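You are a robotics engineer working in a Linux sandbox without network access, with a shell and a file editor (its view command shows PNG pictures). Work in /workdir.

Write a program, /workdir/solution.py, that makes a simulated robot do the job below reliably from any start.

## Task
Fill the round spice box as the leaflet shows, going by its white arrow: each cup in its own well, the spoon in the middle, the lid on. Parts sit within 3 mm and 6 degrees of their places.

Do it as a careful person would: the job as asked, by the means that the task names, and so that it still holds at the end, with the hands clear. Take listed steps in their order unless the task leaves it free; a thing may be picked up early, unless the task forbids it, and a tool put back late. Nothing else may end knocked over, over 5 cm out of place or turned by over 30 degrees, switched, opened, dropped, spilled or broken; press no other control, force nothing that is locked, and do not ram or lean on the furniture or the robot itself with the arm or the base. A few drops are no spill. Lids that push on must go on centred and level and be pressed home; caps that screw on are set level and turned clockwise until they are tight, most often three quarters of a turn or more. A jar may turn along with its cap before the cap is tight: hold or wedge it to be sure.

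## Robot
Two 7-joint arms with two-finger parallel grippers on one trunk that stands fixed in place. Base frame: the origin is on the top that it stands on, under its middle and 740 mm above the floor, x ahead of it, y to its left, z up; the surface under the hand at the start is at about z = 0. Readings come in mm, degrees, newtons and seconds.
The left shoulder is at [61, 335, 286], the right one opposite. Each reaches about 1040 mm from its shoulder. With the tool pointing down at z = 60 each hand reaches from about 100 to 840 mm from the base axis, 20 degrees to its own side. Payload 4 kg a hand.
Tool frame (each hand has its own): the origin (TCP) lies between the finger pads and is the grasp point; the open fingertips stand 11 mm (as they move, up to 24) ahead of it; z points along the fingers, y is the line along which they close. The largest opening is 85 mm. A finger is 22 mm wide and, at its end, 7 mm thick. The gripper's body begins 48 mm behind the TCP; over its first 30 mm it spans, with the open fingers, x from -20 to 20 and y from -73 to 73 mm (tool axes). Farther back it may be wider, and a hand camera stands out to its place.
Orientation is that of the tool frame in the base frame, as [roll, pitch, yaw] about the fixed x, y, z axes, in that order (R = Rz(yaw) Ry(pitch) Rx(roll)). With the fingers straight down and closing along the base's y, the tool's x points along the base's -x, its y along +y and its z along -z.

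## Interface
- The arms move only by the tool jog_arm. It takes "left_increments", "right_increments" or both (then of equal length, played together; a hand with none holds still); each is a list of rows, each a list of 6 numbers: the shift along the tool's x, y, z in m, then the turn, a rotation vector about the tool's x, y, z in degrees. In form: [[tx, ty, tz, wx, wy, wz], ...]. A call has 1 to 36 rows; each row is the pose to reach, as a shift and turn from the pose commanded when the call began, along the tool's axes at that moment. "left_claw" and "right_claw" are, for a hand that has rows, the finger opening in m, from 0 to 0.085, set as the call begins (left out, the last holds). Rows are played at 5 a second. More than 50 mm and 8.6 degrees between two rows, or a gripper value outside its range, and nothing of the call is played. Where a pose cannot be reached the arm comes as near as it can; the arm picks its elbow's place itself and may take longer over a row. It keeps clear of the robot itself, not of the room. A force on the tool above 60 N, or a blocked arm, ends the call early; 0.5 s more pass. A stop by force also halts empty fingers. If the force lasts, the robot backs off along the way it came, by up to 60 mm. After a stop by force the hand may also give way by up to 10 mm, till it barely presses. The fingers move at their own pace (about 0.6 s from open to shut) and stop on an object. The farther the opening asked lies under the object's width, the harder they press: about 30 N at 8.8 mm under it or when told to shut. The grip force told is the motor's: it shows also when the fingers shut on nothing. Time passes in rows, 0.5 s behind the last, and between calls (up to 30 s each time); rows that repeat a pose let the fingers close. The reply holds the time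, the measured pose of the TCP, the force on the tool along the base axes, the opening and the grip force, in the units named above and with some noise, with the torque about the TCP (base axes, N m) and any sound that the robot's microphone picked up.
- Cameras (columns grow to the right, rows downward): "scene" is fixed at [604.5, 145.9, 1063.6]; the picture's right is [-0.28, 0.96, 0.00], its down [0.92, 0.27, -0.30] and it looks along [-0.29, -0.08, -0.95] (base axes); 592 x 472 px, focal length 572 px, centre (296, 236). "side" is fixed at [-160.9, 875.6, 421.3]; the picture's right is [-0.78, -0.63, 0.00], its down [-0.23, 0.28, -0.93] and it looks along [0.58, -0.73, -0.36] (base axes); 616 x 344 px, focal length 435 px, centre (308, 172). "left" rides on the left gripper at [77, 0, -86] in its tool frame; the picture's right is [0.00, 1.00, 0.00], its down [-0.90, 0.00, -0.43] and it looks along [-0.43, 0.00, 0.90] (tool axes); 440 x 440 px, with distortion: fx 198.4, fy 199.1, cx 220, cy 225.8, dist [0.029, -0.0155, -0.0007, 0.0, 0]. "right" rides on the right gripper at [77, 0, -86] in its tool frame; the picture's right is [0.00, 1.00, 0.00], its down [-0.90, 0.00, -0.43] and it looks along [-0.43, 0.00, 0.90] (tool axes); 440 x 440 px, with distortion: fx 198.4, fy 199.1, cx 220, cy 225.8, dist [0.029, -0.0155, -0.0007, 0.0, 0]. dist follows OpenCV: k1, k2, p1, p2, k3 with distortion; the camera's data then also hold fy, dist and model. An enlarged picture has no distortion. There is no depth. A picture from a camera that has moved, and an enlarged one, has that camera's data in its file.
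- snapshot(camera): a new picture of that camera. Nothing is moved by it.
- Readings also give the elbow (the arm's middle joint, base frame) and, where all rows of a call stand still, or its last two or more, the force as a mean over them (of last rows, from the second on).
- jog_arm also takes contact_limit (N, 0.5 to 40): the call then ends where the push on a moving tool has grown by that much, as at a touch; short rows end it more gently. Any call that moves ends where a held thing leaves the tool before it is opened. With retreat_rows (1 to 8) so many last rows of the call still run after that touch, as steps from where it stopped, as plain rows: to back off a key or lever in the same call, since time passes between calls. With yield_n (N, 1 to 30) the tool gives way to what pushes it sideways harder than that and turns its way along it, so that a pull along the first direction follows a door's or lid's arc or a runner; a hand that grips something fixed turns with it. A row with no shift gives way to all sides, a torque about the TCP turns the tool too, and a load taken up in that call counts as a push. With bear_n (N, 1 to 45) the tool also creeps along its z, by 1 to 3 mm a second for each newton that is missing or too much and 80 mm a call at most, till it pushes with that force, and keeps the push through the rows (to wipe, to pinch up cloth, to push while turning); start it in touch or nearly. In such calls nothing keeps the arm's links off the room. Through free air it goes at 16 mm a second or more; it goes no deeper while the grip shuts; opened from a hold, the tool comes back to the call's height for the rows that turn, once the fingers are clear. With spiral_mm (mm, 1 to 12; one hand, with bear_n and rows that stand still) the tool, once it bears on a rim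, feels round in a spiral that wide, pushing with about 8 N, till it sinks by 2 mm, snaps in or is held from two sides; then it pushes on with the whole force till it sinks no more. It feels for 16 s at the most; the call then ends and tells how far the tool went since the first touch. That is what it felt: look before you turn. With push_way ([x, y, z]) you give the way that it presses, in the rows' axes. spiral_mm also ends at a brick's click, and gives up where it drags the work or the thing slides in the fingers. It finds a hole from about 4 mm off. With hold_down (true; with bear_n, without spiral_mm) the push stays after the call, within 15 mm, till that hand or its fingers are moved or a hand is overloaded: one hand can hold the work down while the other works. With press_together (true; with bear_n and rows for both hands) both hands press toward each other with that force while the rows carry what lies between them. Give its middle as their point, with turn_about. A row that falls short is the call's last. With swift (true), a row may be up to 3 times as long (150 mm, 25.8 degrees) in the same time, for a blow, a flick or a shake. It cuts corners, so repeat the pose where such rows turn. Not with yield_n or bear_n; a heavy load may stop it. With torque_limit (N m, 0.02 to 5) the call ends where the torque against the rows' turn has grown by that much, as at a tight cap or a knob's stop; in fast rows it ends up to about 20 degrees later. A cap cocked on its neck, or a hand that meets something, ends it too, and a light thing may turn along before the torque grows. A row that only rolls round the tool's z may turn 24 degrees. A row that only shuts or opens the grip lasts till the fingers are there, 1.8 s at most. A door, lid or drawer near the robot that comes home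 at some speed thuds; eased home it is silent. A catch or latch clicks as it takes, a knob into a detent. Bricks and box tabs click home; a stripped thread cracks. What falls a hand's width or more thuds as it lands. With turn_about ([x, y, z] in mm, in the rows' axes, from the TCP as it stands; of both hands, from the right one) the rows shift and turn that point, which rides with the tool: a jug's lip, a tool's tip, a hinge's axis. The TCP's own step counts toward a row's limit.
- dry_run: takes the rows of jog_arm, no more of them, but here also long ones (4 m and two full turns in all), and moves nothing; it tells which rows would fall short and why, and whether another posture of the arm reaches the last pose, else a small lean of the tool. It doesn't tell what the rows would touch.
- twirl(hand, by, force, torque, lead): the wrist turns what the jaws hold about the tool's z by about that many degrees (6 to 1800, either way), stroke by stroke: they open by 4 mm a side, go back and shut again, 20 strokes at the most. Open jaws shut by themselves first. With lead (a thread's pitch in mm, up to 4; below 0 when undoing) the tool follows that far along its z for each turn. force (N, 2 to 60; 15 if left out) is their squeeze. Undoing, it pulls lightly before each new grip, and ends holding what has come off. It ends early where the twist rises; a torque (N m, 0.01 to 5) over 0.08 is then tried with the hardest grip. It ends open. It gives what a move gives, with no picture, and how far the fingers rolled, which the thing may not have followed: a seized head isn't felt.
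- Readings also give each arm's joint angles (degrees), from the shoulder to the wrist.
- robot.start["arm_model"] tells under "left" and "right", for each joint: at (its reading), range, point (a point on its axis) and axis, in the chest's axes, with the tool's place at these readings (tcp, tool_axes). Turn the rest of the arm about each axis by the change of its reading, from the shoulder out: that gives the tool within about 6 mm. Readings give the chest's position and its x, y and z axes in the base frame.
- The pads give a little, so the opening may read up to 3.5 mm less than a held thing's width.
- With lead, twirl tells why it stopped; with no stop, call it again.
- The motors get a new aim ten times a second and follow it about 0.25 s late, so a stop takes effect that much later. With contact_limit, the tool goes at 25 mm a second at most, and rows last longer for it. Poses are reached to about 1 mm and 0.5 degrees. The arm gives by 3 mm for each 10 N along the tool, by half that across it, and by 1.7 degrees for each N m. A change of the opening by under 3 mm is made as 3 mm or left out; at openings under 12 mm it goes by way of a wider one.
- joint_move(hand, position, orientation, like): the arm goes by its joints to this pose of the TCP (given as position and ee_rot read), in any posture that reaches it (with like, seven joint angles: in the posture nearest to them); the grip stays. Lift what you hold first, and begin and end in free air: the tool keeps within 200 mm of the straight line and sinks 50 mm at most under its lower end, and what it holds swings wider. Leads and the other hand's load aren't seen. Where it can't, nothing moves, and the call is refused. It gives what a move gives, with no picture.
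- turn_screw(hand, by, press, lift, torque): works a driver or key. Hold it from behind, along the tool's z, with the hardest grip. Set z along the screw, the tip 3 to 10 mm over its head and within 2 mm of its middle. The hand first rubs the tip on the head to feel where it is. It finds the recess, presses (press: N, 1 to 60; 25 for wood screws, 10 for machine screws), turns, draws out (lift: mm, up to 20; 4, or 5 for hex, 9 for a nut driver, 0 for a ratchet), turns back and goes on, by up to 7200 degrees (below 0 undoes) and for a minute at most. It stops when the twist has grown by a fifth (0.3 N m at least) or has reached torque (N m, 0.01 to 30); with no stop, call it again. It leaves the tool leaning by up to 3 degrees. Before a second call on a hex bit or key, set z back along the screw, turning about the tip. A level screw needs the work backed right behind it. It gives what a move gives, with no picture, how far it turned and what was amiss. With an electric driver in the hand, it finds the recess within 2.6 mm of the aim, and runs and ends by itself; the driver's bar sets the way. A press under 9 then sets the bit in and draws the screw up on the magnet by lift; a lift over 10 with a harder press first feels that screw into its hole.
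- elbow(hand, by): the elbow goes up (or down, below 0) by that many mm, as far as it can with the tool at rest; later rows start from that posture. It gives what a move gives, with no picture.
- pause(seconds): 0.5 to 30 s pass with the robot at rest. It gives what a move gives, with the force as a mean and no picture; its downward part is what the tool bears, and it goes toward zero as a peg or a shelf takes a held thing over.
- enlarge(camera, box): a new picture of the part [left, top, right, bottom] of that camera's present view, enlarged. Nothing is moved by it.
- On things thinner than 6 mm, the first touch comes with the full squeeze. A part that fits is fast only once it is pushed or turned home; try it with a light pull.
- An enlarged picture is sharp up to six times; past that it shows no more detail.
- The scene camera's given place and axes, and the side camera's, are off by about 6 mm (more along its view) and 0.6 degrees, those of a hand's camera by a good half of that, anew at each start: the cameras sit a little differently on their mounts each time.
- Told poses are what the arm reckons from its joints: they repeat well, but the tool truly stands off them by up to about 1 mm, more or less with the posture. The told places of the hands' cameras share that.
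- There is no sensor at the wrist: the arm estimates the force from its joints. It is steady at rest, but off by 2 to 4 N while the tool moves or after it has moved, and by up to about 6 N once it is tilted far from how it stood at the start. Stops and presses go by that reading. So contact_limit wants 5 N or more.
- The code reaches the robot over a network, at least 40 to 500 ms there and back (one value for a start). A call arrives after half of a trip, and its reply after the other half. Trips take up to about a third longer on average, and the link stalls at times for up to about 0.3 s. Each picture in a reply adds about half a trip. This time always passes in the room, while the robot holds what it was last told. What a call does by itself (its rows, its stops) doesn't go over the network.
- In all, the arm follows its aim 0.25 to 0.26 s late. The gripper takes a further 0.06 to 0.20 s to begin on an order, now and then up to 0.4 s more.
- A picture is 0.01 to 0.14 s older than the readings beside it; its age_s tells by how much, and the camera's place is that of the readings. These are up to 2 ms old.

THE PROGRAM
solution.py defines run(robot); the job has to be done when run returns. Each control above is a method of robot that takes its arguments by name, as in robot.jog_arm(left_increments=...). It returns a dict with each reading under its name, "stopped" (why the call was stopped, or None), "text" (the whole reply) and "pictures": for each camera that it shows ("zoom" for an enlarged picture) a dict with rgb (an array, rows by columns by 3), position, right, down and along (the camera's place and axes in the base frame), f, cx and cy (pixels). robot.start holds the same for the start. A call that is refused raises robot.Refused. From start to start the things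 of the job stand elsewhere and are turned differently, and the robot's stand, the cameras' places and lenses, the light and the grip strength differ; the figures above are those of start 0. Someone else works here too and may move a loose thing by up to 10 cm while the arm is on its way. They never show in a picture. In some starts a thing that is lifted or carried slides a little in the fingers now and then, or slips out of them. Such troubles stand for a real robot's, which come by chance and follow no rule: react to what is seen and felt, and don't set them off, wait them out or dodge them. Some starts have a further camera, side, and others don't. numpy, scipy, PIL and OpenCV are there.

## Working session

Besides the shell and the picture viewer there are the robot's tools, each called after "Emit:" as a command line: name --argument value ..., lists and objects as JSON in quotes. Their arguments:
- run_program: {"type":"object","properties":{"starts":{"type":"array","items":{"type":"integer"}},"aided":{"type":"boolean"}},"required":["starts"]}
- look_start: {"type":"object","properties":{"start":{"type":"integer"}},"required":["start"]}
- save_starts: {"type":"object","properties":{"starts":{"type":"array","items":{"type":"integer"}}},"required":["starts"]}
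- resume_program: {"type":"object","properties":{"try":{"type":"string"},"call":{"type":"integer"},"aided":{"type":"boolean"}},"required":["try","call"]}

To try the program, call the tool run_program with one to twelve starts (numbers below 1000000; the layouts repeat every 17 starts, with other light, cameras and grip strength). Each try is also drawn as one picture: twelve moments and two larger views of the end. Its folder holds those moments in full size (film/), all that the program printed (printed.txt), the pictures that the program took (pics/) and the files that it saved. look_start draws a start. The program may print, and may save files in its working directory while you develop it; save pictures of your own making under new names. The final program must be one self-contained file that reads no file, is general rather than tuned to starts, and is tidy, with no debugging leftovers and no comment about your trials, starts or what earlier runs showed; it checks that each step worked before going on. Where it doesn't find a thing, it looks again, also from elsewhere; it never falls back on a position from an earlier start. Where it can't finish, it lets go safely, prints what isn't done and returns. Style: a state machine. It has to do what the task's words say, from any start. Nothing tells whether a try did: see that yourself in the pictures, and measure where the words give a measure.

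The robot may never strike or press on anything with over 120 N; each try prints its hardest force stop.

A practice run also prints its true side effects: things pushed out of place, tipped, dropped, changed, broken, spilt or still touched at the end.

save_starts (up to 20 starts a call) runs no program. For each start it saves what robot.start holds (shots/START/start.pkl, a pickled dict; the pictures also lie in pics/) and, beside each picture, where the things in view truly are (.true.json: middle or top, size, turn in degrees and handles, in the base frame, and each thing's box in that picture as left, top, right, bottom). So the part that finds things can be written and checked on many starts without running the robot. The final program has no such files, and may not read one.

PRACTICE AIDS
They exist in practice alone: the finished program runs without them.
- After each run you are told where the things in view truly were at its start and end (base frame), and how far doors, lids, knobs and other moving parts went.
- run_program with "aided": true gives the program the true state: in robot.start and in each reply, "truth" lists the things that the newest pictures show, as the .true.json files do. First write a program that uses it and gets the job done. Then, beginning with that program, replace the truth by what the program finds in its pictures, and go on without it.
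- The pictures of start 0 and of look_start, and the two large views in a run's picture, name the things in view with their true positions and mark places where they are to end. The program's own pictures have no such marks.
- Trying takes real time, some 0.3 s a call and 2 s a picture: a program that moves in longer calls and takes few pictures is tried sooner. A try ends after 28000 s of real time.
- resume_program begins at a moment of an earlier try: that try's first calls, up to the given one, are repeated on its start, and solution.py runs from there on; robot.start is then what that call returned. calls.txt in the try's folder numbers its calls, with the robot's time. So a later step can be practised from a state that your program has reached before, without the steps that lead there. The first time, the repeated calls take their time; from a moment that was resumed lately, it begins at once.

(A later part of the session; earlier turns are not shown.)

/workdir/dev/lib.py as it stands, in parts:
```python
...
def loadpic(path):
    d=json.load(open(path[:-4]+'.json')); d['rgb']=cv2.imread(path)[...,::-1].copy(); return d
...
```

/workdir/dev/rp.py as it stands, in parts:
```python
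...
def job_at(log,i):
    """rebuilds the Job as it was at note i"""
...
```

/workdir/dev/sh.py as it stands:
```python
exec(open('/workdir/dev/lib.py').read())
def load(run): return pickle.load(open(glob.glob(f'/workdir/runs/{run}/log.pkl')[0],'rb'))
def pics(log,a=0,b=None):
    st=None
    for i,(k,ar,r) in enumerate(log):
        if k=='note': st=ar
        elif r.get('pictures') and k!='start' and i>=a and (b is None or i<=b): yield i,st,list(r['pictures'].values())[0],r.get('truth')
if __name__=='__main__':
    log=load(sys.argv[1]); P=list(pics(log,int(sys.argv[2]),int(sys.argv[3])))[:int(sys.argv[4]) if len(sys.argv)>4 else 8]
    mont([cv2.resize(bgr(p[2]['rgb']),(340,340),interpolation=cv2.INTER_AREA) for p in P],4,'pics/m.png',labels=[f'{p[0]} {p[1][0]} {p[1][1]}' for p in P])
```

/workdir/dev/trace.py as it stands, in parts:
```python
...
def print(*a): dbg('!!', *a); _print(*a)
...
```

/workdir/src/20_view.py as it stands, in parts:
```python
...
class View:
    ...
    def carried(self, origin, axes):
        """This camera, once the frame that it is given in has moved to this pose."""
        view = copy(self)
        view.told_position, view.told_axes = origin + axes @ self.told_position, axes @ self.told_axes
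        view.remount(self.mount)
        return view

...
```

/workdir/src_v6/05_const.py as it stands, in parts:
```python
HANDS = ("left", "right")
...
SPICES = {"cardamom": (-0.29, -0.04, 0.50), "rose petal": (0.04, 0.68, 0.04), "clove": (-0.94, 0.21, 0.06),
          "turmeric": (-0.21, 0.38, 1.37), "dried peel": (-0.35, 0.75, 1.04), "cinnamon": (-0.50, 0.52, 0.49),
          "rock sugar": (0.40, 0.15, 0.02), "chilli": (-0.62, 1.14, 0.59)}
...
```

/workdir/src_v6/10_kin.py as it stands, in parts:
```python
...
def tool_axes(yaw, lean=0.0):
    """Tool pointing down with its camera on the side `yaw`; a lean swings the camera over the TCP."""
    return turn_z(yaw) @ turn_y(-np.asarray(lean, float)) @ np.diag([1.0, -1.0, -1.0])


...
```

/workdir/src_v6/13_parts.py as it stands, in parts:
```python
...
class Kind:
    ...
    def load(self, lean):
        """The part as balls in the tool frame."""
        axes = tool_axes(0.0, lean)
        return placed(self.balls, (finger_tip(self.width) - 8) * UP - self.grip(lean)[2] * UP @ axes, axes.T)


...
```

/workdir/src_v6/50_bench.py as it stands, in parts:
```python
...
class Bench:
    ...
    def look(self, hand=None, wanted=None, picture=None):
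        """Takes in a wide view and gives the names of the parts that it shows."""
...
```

```bash
cd /workdir; export OMP_NUM_THREADS=1; cat > dev/t_fuzz.py <<'E'
exec(open('/workdir/dev/rp.py').read())
import traceback, warnings, copy as cp
warnings.simplefilter('error')
seed=int(sys.argv[1]); rng=np.random.default_rng(seed)
log=load('041_start414')
notes=[i for i,(k,a,r) in enumerate(log) if k=='note' and a[0]=='approach']
pics=[r['pictures'][a['camera']] for k,a,r in log if k=='snapshot' and a['camera']!='scene']
pics.append(loadpic('/workdir/runs/042_start142/pics/085_right.png'))
errs=Counter(); t0=time.time(); n=0; useful=0
while time.time()-t0<240:
    n+=1
    j=job_at(log,notes[rng.integers(len(notes))]); b=j.bench
    b.__dict__.update(cp.deepcopy({k:v for k,v in b.__dict__.items() if k not in('rig','loose')}))
    if rng.random()<0.3: b.wells=None; b.seated=[]; b.leaflet=None if rng.random()<0.5 else b.leaflet; b.box=None if rng.random()<0.5 else b.box
    h=j.rig.hands[rng.choice(HANDS)]
    pos=rng.uniform((-400,-900,20),(900,900,900))
    ax=Rotation.random(random_state=rng.integers(1<<30)).as_matrix() if rng.random()<0.5 else tool_axes(rng.uniform(0,360),rng.uniform(-70,70))
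    rd=dict(j.rig.readings); rd[h.name+'_position']=pos; rd[h.name+'_ee_rot']=Rotation.from_matrix(ax).as_euler('xyz',degrees=True); j.rig.readings=rd
    v=h.camera.carried(pos,ax)
    p=dict(pics[rng.integers(len(pics))]); p.update(position=v.told_position,right=v.told_axes[:,0],down=v.told_axes[:,1],along=v.told_axes[:,2])
    w=rng.choice(list(SPICES)+['spoon','lid'])
    if rng.random()<0.5: b.last_places[w]=np.array([200.,0,0])
    try: b.look(h,w,p)
    except Exception as e:
        key=traceback.format_exc().strip().splitlines()
        key=' | '.join(l.strip() for l in key if 'File' in l)[-200:]+' '+key[-1][:90]
        errs[key]+=1
print(n); [print(c,k) for k,c in errs.items()]
E
python dev/t_fuzz.py 1 & python dev/t_fuzz.py 2; wait
```

```text
144
138Exception ignored in: <_io.FileIO name='/workdir/runs/041_start414/log.pkl' mode='rb' closefd=True>
Traceback (most recent call last):
  File "<string>", line 2, in load
ResourceWarning: unclosed file <_io.BufferedReader name='/workdir/runs/041_start414/log.pkl'>
Exception ignored in: <_io.FileIO name='/workdir/runs/042_start142/pics/085_right.json' mode='rb' closefd=True>
Traceback (most recent call last):
  File "<string>", line 15, in loadpic
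ResourceWarning: unclosed file <_io.TextIOWrapper name='/workdir/runs/042_start142/pics/085_right.json' mode='r' encoding='UTF-8'>
Exception ignored in: <_io.FileIO name='/workdir/runs/041_start414/log.pkl' mode='rb' closefd=True>
Traceback (most recent call last):
  File "<string>", line 2, in load
ResourceWarning: unclosed file <_io.BufferedReader name='/workdir/runs/041_start414/log.pkl'>
Exception ignored in: <_io.FileIO name='/workdir/runs/042_start142/pics/085_right.json' mode='rb' closefd=True>
Traceback (most recent call last):
  File "<string>", line 15, in loadpic
ResourceWarning: unclosed file <_io.TextIOWrapper name='/workdir/runs/042_start142/pics/085_right.json' mode='r' encoding='UTF-8'>
```

```bash
cd /workdir; cat src/*.py > solution_v7.py; cat src/*.py dev/trace.py > solution.py
```

```text
(no output)
```

Emit:
run_program --starts '[142,431,448,465,482,499]' --aided true

```text
start 142: the program ran to its end; ended at 630 s after 279 calls; force stops 0; side effects: none; picture: runs/043_start142/film.png
truly, at the start (base frame, mm): spice box middle [374.0, -144.0, 10.0], turned -49.0 degrees; turmeric cup middle [-16.0, -101.0, 16.0], turned 115.0 degrees; clove cup middle [188.0, 194.0, 20.0], turned -45.0 degrees; rose petal cup middle [-106.0, 14.0, 16.0], turned -35.0 degrees; cardamom cup middle [130.0, 136.0, 20.0], turned -45.0 degrees; chilli cup middle [247.0, 148.0, 20.0], turned -28.0 degrees; rock sugar cup middle [130.0, 20.0, 20.0], turned -45.0 degrees; cinnamon cup middle [246.0, 20.0, 20.0], turned -45.0 degrees; dried peel cup middle [304.0, 78.0, 20.0], turned -45.0 degrees; spice spoon middle [188.0, 78.0, 18.0], turned -45.0 degrees; clear lid middle [570.0, -304.0, 31.0], turned -45.0 degrees; spice box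 leaflet middle [543.0, 51.0, 133.0], turned -45.0 degrees; cup tray middle [188.0, 78.0, 7.0], turned -45.0 degrees
truly, at the end (base frame, mm): spice box middle [374.0, -144.0, 10.0], turned -49.0 degrees; turmeric cup middle [444.0, -180.0, 24.0], turned 12.0 degrees; clove cup middle [449.0, -120.0, 24.0], turned -31.0 degrees; rose petal cup middle [410.0, -74.0, 24.0], turned -35.0 degrees; cardamom cup middle [351.0, -70.0, 24.0], turned -11.0 degrees; chilli cup middle [305.0, -109.0, 24.0], turned 32.0 degrees; rock sugar cup middle [300.0, -168.0, 24.0], turned -131.0 degrees; cinnamon cup middle [339.0, -214.0, 24.0], turned -49.0 degrees; dried peel cup middle [399.0, -217.0, 24.0], turned -87.0 degrees; spice spoon middle [375.0, -143.0, 22.0], turned -50.0 degrees; clear lid middle [374.0, -144.0, 43.0], turned -13.0 degrees
rose petal: the right arm has no clear way
The box is filled and its lid is on.

start 431: the program ran to its end; ended at 570 s after 291 calls; force stops 0; side effects: none; picture: runs/043_start431/film.png
truly, at the start (base frame, mm): spice box middle [374.0, -144.0, 10.0], turned -49.0 degrees; turmeric cup middle [-16.0, -101.0, 16.0], turned 115.0 degrees; clove cup middle [188.0, 194.0, 20.0], turned -45.0 degrees; rose petal cup middle [-106.0, 14.0, 16.0], turned -35.0 degrees; cardamom cup middle [130.0, 136.0, 20.0], turned -45.0 degrees; chilli cup middle [247.0, 148.0, 20.0], turned -28.0 degrees; rock sugar cup middle [130.0, 20.0, 20.0], turned -45.0 degrees; cinnamon cup middle [246.0, 20.0, 20.0], turned -45.0 degrees; dried peel cup middle [304.0, 78.0, 20.0], turned -45.0 degrees; spice spoon middle [188.0, 78.0, 18.0], turned -45.0 degrees; clear lid middle [570.0, -304.0, 31.0], turned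 -45.0 degrees; spice box leaflet middle [543.0, 51.0, 133.0], turned -45.0 degrees; cup tray middle [188.0, 78.0, 7.0], turned -45.0 degrees
truly, at the end (base frame, mm): spice box middle [374.0, -144.0, 10.0], turned -49.0 degrees; turmeric cup middle [443.0, -179.0, 24.0], turned 32.0 degrees; clove cup middle [448.0, -120.0, 24.0], turned -33.0 degrees; rose petal cup middle [409.0, -75.0, 24.0], turned -25.0 degrees; cardamom cup middle [350.0, -70.0, 24.0], turned -13.0 degrees; chilli cup middle [304.0, -109.0, 24.0], turned 42.0 degrees; rock sugar cup middle [299.0, -169.0, 24.0], turned -119.0 degrees; cinnamon cup middle [339.0, -214.0, 24.0], turned -47.0 degrees; dried peel cup middle [398.0, -218.0, 24.0], turned -33.0 degrees; spice spoon middle [373.0, -144.0, 22.0], turned -49.0 degrees; clear lid middle [373.0, -144.0, 43.0], turned -11.0 degrees; cup tray middle [188.0, 78.0, 7.0], turned -45.0 degrees; napkin middle [-20.0, 182.0, 20.0], its own corners [[-23.0, 199.0, 1.0], [-48.0, 74.0, 3.0], [-119.0, 140.0, 8.0], [1.0, 167.0, 54.0]], 19% lying open
clove: stopped in row 7 (left hand): the held thing left the tool; the commanded pose is now the measured one
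turmeric: stopped in row 6 (right hand): the held thing left the tool; the commanded pose is now the measured one
dried peel: stopped in row 7 (right hand): the held thing left the tool; the commanded pose is now the measured one
The box is filled and its lid is on.

start 448: the program ran to its end; ended at 592 s after 271 calls; force stops 0; side effects: none; picture: runs/043_start448/film.png
truly, at the start (base frame, mm): spice box middle [374.0, -144.0, 10.0], turned -49.0 degrees; turmeric cup middle [-16.0, -101.0, 16.0], turned 115.0 degrees; clove cup middle [188.0, 194.0, 20.0], turned -45.0 degrees; rose petal cup middle [-106.0, 14.0, 16.0], turned -35.0 degrees; cardamom cup middle [130.0, 136.0, 20.0], turned -45.0 degrees; chilli cup middle [247.0, 148.0, 20.0], turned -28.0 degrees; rock sugar cup middle [130.0, 20.0, 20.0], turned -45.0 degrees; cinnamon cup middle [246.0, 20.0, 20.0], turned -45.0 degrees; dried peel cup middle [304.0, 78.0, 20.0], turned -45.0 degrees; spice spoon middle [188.0, 78.0, 18.0], turned -45.0 degrees; clear lid middle [570.0, -304.0, 31.0], turned -45.0 degrees; spice box leaflet middle [543.0, 51.0, 133.0], turned -45.0 degrees; cup tray middle [188.0, 78.0, 7.0], turned -45.0 degrees
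truly, at the end (base frame, mm): spice box middle [374.0, -144.0, 10.0], turned -49.0 degrees; turmeric cup middle [443.0, -179.0, 24.0], turned 2.0 degrees; clove cup middle [448.0, -120.0, 24.0], turned -31.0 degrees; rose petal cup middle [409.0, -74.0, 24.0], turned -25.0 degrees; cardamom cup middle [350.0, -70.0, 24.0], turned -11.0 degrees; chilli cup middle [304.0, -109.0, 24.0], turned 42.0 degrees; rock sugar cup middle [299.0, -169.0, 24.0], turned -119.0 degrees; cinnamon cup middle [339.0, -214.0, 24.0], turned -49.0 degrees; dried peel cup middle [398.0, -219.0, 24.0], turned -87.0 degrees; spice spoon middle [374.0, -144.0, 22.0], turned -50.0 degrees; clear lid middle [373.0, -144.0, 43.0], turned -10.0 degrees
The box is filled and its lid is on.

start 465: the program ran to its end; ended at 644 s after 268 calls; force stops 0; side effects: none; picture: runs/043_start465/film.png
truly, at the start (base frame, mm): spice box middle [374.0, -144.0, 10.0], turned -49.0 degrees; turmeric cup middle [-16.0, -101.0, 16.0], turned 115.0 degrees; clove cup middle [188.0, 194.0, 20.0], turned -45.0 degrees; rose petal cup middle [-106.0, 14.0, 16.0], turned -35.0 degrees; cardamom cup middle [130.0, 136.0, 20.0], turned -45.0 degrees; chilli cup middle [247.0, 148.0, 20.0], turned -28.0 degrees; rock sugar cup middle [130.0, 20.0, 20.0], turned -45.0 degrees; cinnamon cup middle [246.0, 20.0, 20.0], turned -45.0 degrees; dried peel cup middle [304.0, 78.0, 20.0], turned -45.0 degrees; spice spoon middle [188.0, 78.0, 18.0], turned -45.0 degrees; clear lid middle [570.0, -304.0, 31.0], turned -45.0 degrees; spice box leaflet middle [543.0, 51.0, 133.0], turned -45.0 degrees; cup tray middle [188.0, 78.0, 7.0], turned -45.0 degrees
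truly, at the end (base frame, mm): spice box middle [374.0, -144.0, 10.0], turned -49.0 degrees; turmeric cup middle [443.0, -180.0, 24.0], turned 12.0 degrees; clove cup middle [449.0, -120.0, 24.0], turned -9.0 degrees; rose petal cup middle [409.0, -75.0, 24.0], turned -97.0 degrees; cardamom cup middle [350.0, -71.0, 24.0], turned 1.0 degrees; chilli cup middle [305.0, -109.0, 24.0], turned 42.0 degrees; rock sugar cup middle [300.0, -168.0, 24.0], turned -119.0 degrees; cinnamon cup middle [339.0, -214.0, 24.0], turned -49.0 degrees; dried peel cup middle [398.0, -218.0, 24.0], turned -87.0 degrees; spice spoon middle [374.0, -144.0, 22.0], turned -50.0 degrees; clear lid middle [374.0, -144.0, 43.0], turned -15.0 degrees
The box is filled and its lid is on.

start 482: the program ran to its end; ended at 532 s after 256 calls; force stops 0; side effects: none; picture: runs/043_start482/film.png
truly, at the start (base frame, mm): spice box middle [374.0, -144.0, 10.0], turned -49.0 degrees; turmeric cup middle [-16.0, -101.0, 16.0], turned 115.0 degrees; clove cup middle [188.0, 194.0, 20.0], turned -45.0 degrees; rose petal cup middle [-106.0, 14.0, 16.0], turned -35.0 degrees; cardamom cup middle [130.0, 136.0, 20.0], turned -45.0 degrees; chilli cup middle [247.0, 148.0, 20.0], turned -28.0 degrees; rock sugar cup middle [130.0, 20.0, 20.0], turned -45.0 degrees; cinnamon cup middle [246.0, 20.0, 20.0], turned -45.0 degrees; dried peel cup middle [304.0, 78.0, 20.0], turned -45.0 degrees; spice spoon middle [188.0, 78.0, 18.0], turned -45.0 degrees; clear lid middle [570.0, -304.0, 31.0], turned -45.0 degrees; spice box leaflet middle [543.0, 51.0, 133.0], turned -45.0 degrees; cup tray middle [188.0, 78.0, 7.0], turned -45.0 degrees
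truly, at the end (base frame, mm): spice box middle [374.0, -144.0, 10.0], turned -49.0 degrees; turmeric cup middle [444.0, -179.0, 24.0], turned 12.0 degrees; clove cup middle [448.0, -120.0, 24.0], turned -31.0 degrees; rose petal cup middle [409.0, -74.0, 24.0], turned -49.0 degrees; cardamom cup middle [350.0, -71.0, 24.0], turned -1.0 degrees; chilli cup middle [305.0, -109.0, 24.0], turned 42.0 degrees; rock sugar cup middle [299.0, -169.0, 24.0], turned -119.0 degrees; cinnamon cup middle [338.0, -214.0, 24.0], turned -49.0 degrees; dried peel cup middle [398.0, -218.0, 24.0], turned -87.0 degrees; spice spoon middle [373.0, -144.0, 22.0], turned -49.0 degrees; clear lid middle [373.0, -144.0, 43.0], turned -11.0 degrees; cup tray middle [188.0, 78.0, 7.0], turned -45.0 degrees; napkin middle [-20.0, 182.0, 20.0], its own corners [[-23.0, 199.0, 1.0], [-48.0, 74.0, 3.0], [-119.0, 140.0, 8.0], [1.0, 167.0, 54.0]], 19% lying open
The box is filled and its lid is on.

start 499: the program ran to its end; ended at 548 s after 260 calls; force stops 0; side effects: none; picture: runs/043_start499/film.png
truly, at the start (base frame, mm): spice box middle [374.0, -144.0, 10.0], turned -49.0 degrees; turmeric cup middle [-16.0, -101.0, 16.0], turned 115.0 degrees; clove cup middle [188.0, 194.0, 20.0], turned -45.0 degrees; rose petal cup middle [-106.0, 14.0, 16.0], turned -35.0 degrees; cardamom cup middle [130.0, 136.0, 20.0], turned -45.0 degrees; chilli cup middle [247.0, 148.0, 20.0], turned -28.0 degrees; rock sugar cup middle [130.0, 20.0, 20.0], turned -45.0 degrees; cinnamon cup middle [246.0, 20.0, 20.0], turned -45.0 degrees; dried peel cup middle [304.0, 78.0, 20.0], turned -45.0 degrees; spice spoon middle [188.0, 78.0, 18.0], turned -45.0 degrees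; clear lid middle [570.0, -304.0, 31.0], turned -45.0 degrees; spice box leaflet middle [543.0, 51.0, 133.0], turned -45.0 degrees; cup tray middle [188.0, 78.0, 7.0], turned -45.0 degrees
truly, at the end (base frame, mm): spice box middle [374.0, -144.0, 10.0], turned -49.0 degrees; turmeric cup middle [443.0, -179.0, 24.0], turned 11.0 degrees; clove cup middle [447.0, -120.0, 24.0], turned -31.0 degrees; rose petal cup middle [408.0, -75.0, 24.0], turned -49.0 degrees; cardamom cup middle [349.0, -71.0, 24.0], turned -1.0 degrees; chilli cup middle [304.0, -109.0, 24.0], turned 42.0 degrees; rock sugar cup middle [300.0, -170.0, 24.0], turned -131.0 degrees; cinnamon cup middle [338.0, -214.0, 24.0], turned -49.0 degrees; dried peel cup middle [398.0, -218.0, 24.0], turned -88.0 degrees; spice spoon middle [373.0, -145.0, 22.0], turned -48.0 degrees; clear lid middle [373.0, -144.0, 43.0], turned -11.0 degrees; cup tray middle [188.0, 78.0, 7.0], turned -45.0 degrees; napkin middle [-20.0, 182.0, 20.0], its own corners [[-23.0, 199.0, 1.0], [-48.0, 74.0, 3.0], [-119.0, 140.0, 8.0], [1.0, 167.0, 54.0]], 19% lying open
The box is filled and its lid is on.
```

```bash
cd /workdir; cp solution_v7.py solution.py; for s in 142 431 448 465 482 499; do echo == $s; grep -E "rose petal (search|calibrate|approach|grasp|carry|recover)|!!|stopped" runs/043_start$s/out.txt | cut -c1-170; done
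```

```text
== 142
57 t=116 cpu=2.4 rose petal search 
62 t=122 cpu=3.7 rose petal search 
67 t=139 cpu=2.9 rose petal search 
72 t=163 cpu=2.3 rose petal search 
80 t=178 cpu=1.7 rose petal search 
88 t=221 cpu=5.4 rose petal calibrate [0.76, 0.53, 2.39, -0.24, -0.16, -0.09] [ 375.2 -144.8    0. ]
102 t=221 cpu=7.0 rose petal approach [-117.8   18.7   37.9  340.    52. ] lean 52 CUP crowd 6 cost 200
!! rose petal: the right arm has no clear way
103 t=221 cpu=1.5 rose petal recover 
106 t=254 cpu=4.0 rose petal approach [-118.4   15.    37.9   -0.    52. ] lean 52 CUP crowd 9 cost 227
117 t=265 cpu=0.1 rose petal grasp 
123 t=284 cpu=2.3 rose petal carry 
!! The box is filled and its lid is on.
== 431
52 t=113 cpu=1.9 rose petal search 
60 t=146 cpu=6.5 rose petal calibrate [3.71, 0.97, 0.19, -0.21, -0.06, -0.08] [ 373.4 -144.2    0. ]
74 t=173 cpu=5.3 rose petal approach [-113.5   21.8   37.9  350.    52. ] lean 52 CUP crowd 8 cost 214
84 t=184 cpu=0.1 rose petal grasp 
90 t=199 cpu=3.2 rose petal carry 
   # 124 jog_arm stopped: stopped in row 7 (left hand): the held thing left the tool; the commanded pose is now the measured one
!! clove: stopped in row 7 (left hand): the held thing left the tool; the commanded pose is now the measured one
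   # 177 jog_arm stopped: stopped in row 6 (right hand): the held thing left the tool; the commanded pose is now the measured one
!! turmeric: stopped in row 6 (right hand): the held thing left the tool; the commanded pose is now the measured one
   # 222 jog_arm stopped: stopped in row 7 (right hand): the held thing left the tool; the commanded pose is now the measured one
!! dried peel: stopped in row 7 (right hand): the held thing left the tool; the commanded pose is now the measured one
!! The box is filled and its lid is on.
== 448
51 t=122 cpu=2.8 rose petal search 
60 t=132 cpu=3.5 rose petal search 
65 t=144 cpu=3.7 rose petal search 
71 t=176 cpu=5.8 rose petal calibrate [1.22, -1.13, 0.41, 0.14, 0.04, 0.0] [ 372.8 -144.2    0. ]
85 t=202 cpu=3.9 rose petal approach [-115.3   15.5   38.1  350.    52. ] lean 52 CUP crowd 8 cost 147
95 t=213 cpu=0.1 rose petal grasp 
101 t=227 cpu=3.5 rose petal carry 
!! The box is filled and its lid is on.
== 465
53 t=138 cpu=2.2 rose petal search 
62 t=170 cpu=6.4 rose petal calibrate [0.19, 0.3, 3.27, 0.05, -0.04, -0.01] [ 374.1 -143.7    0. ]
76 t=208 cpu=11.5 rose petal approach [-113.8    3.7   36.    50.    62. ] lean 62 CUP crowd 23 cost 240
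88 t=222 cpu=0.1 rose petal grasp 
94 t=235 cpu=2.5 rose petal carry 
!! The box is filled and its lid is on.
== 482
50 t=102 cpu=1.5 rose petal search 
57 t=137 cpu=6.1 rose petal calibrate [-1.43, 1.06, -1.28, 0.06, -0.26, -0.07] [ 373.4 -144.6    0. ]
71 t=162 cpu=3.7 rose petal approach [-113.3   18.    37.8  350.    52. ] lean 52 CUP crowd 9 cost 202
83 t=173 cpu=0.1 rose petal grasp 
89 t=191 cpu=6.7 rose petal carry 
!! The box is filled and its lid is on.
== 499
53 t=121 cpu=1.7 rose petal search 
62 t=157 cpu=6.0 rose petal calibrate [2.06, 0.99, -0.95, 0.19, 0.02, -0.02] [ 372.4 -144.7    0. ]
76 t=186 cpu=3.8 rose petal approach [-115.8   16.6   38.1  350.    52. ] lean 52 CUP crowd 7 cost 164
87 t=196 cpu=0.1 rose petal grasp 
93 t=212 cpu=4.0 rose petal carry 
!! The box is filled and its lid is on.
```

```bash
cd /workdir; cat src/*.py | cmp - solution.py && echo clean; awk 'length>120' solution.py | wc -l
```

```text
clean
0
```

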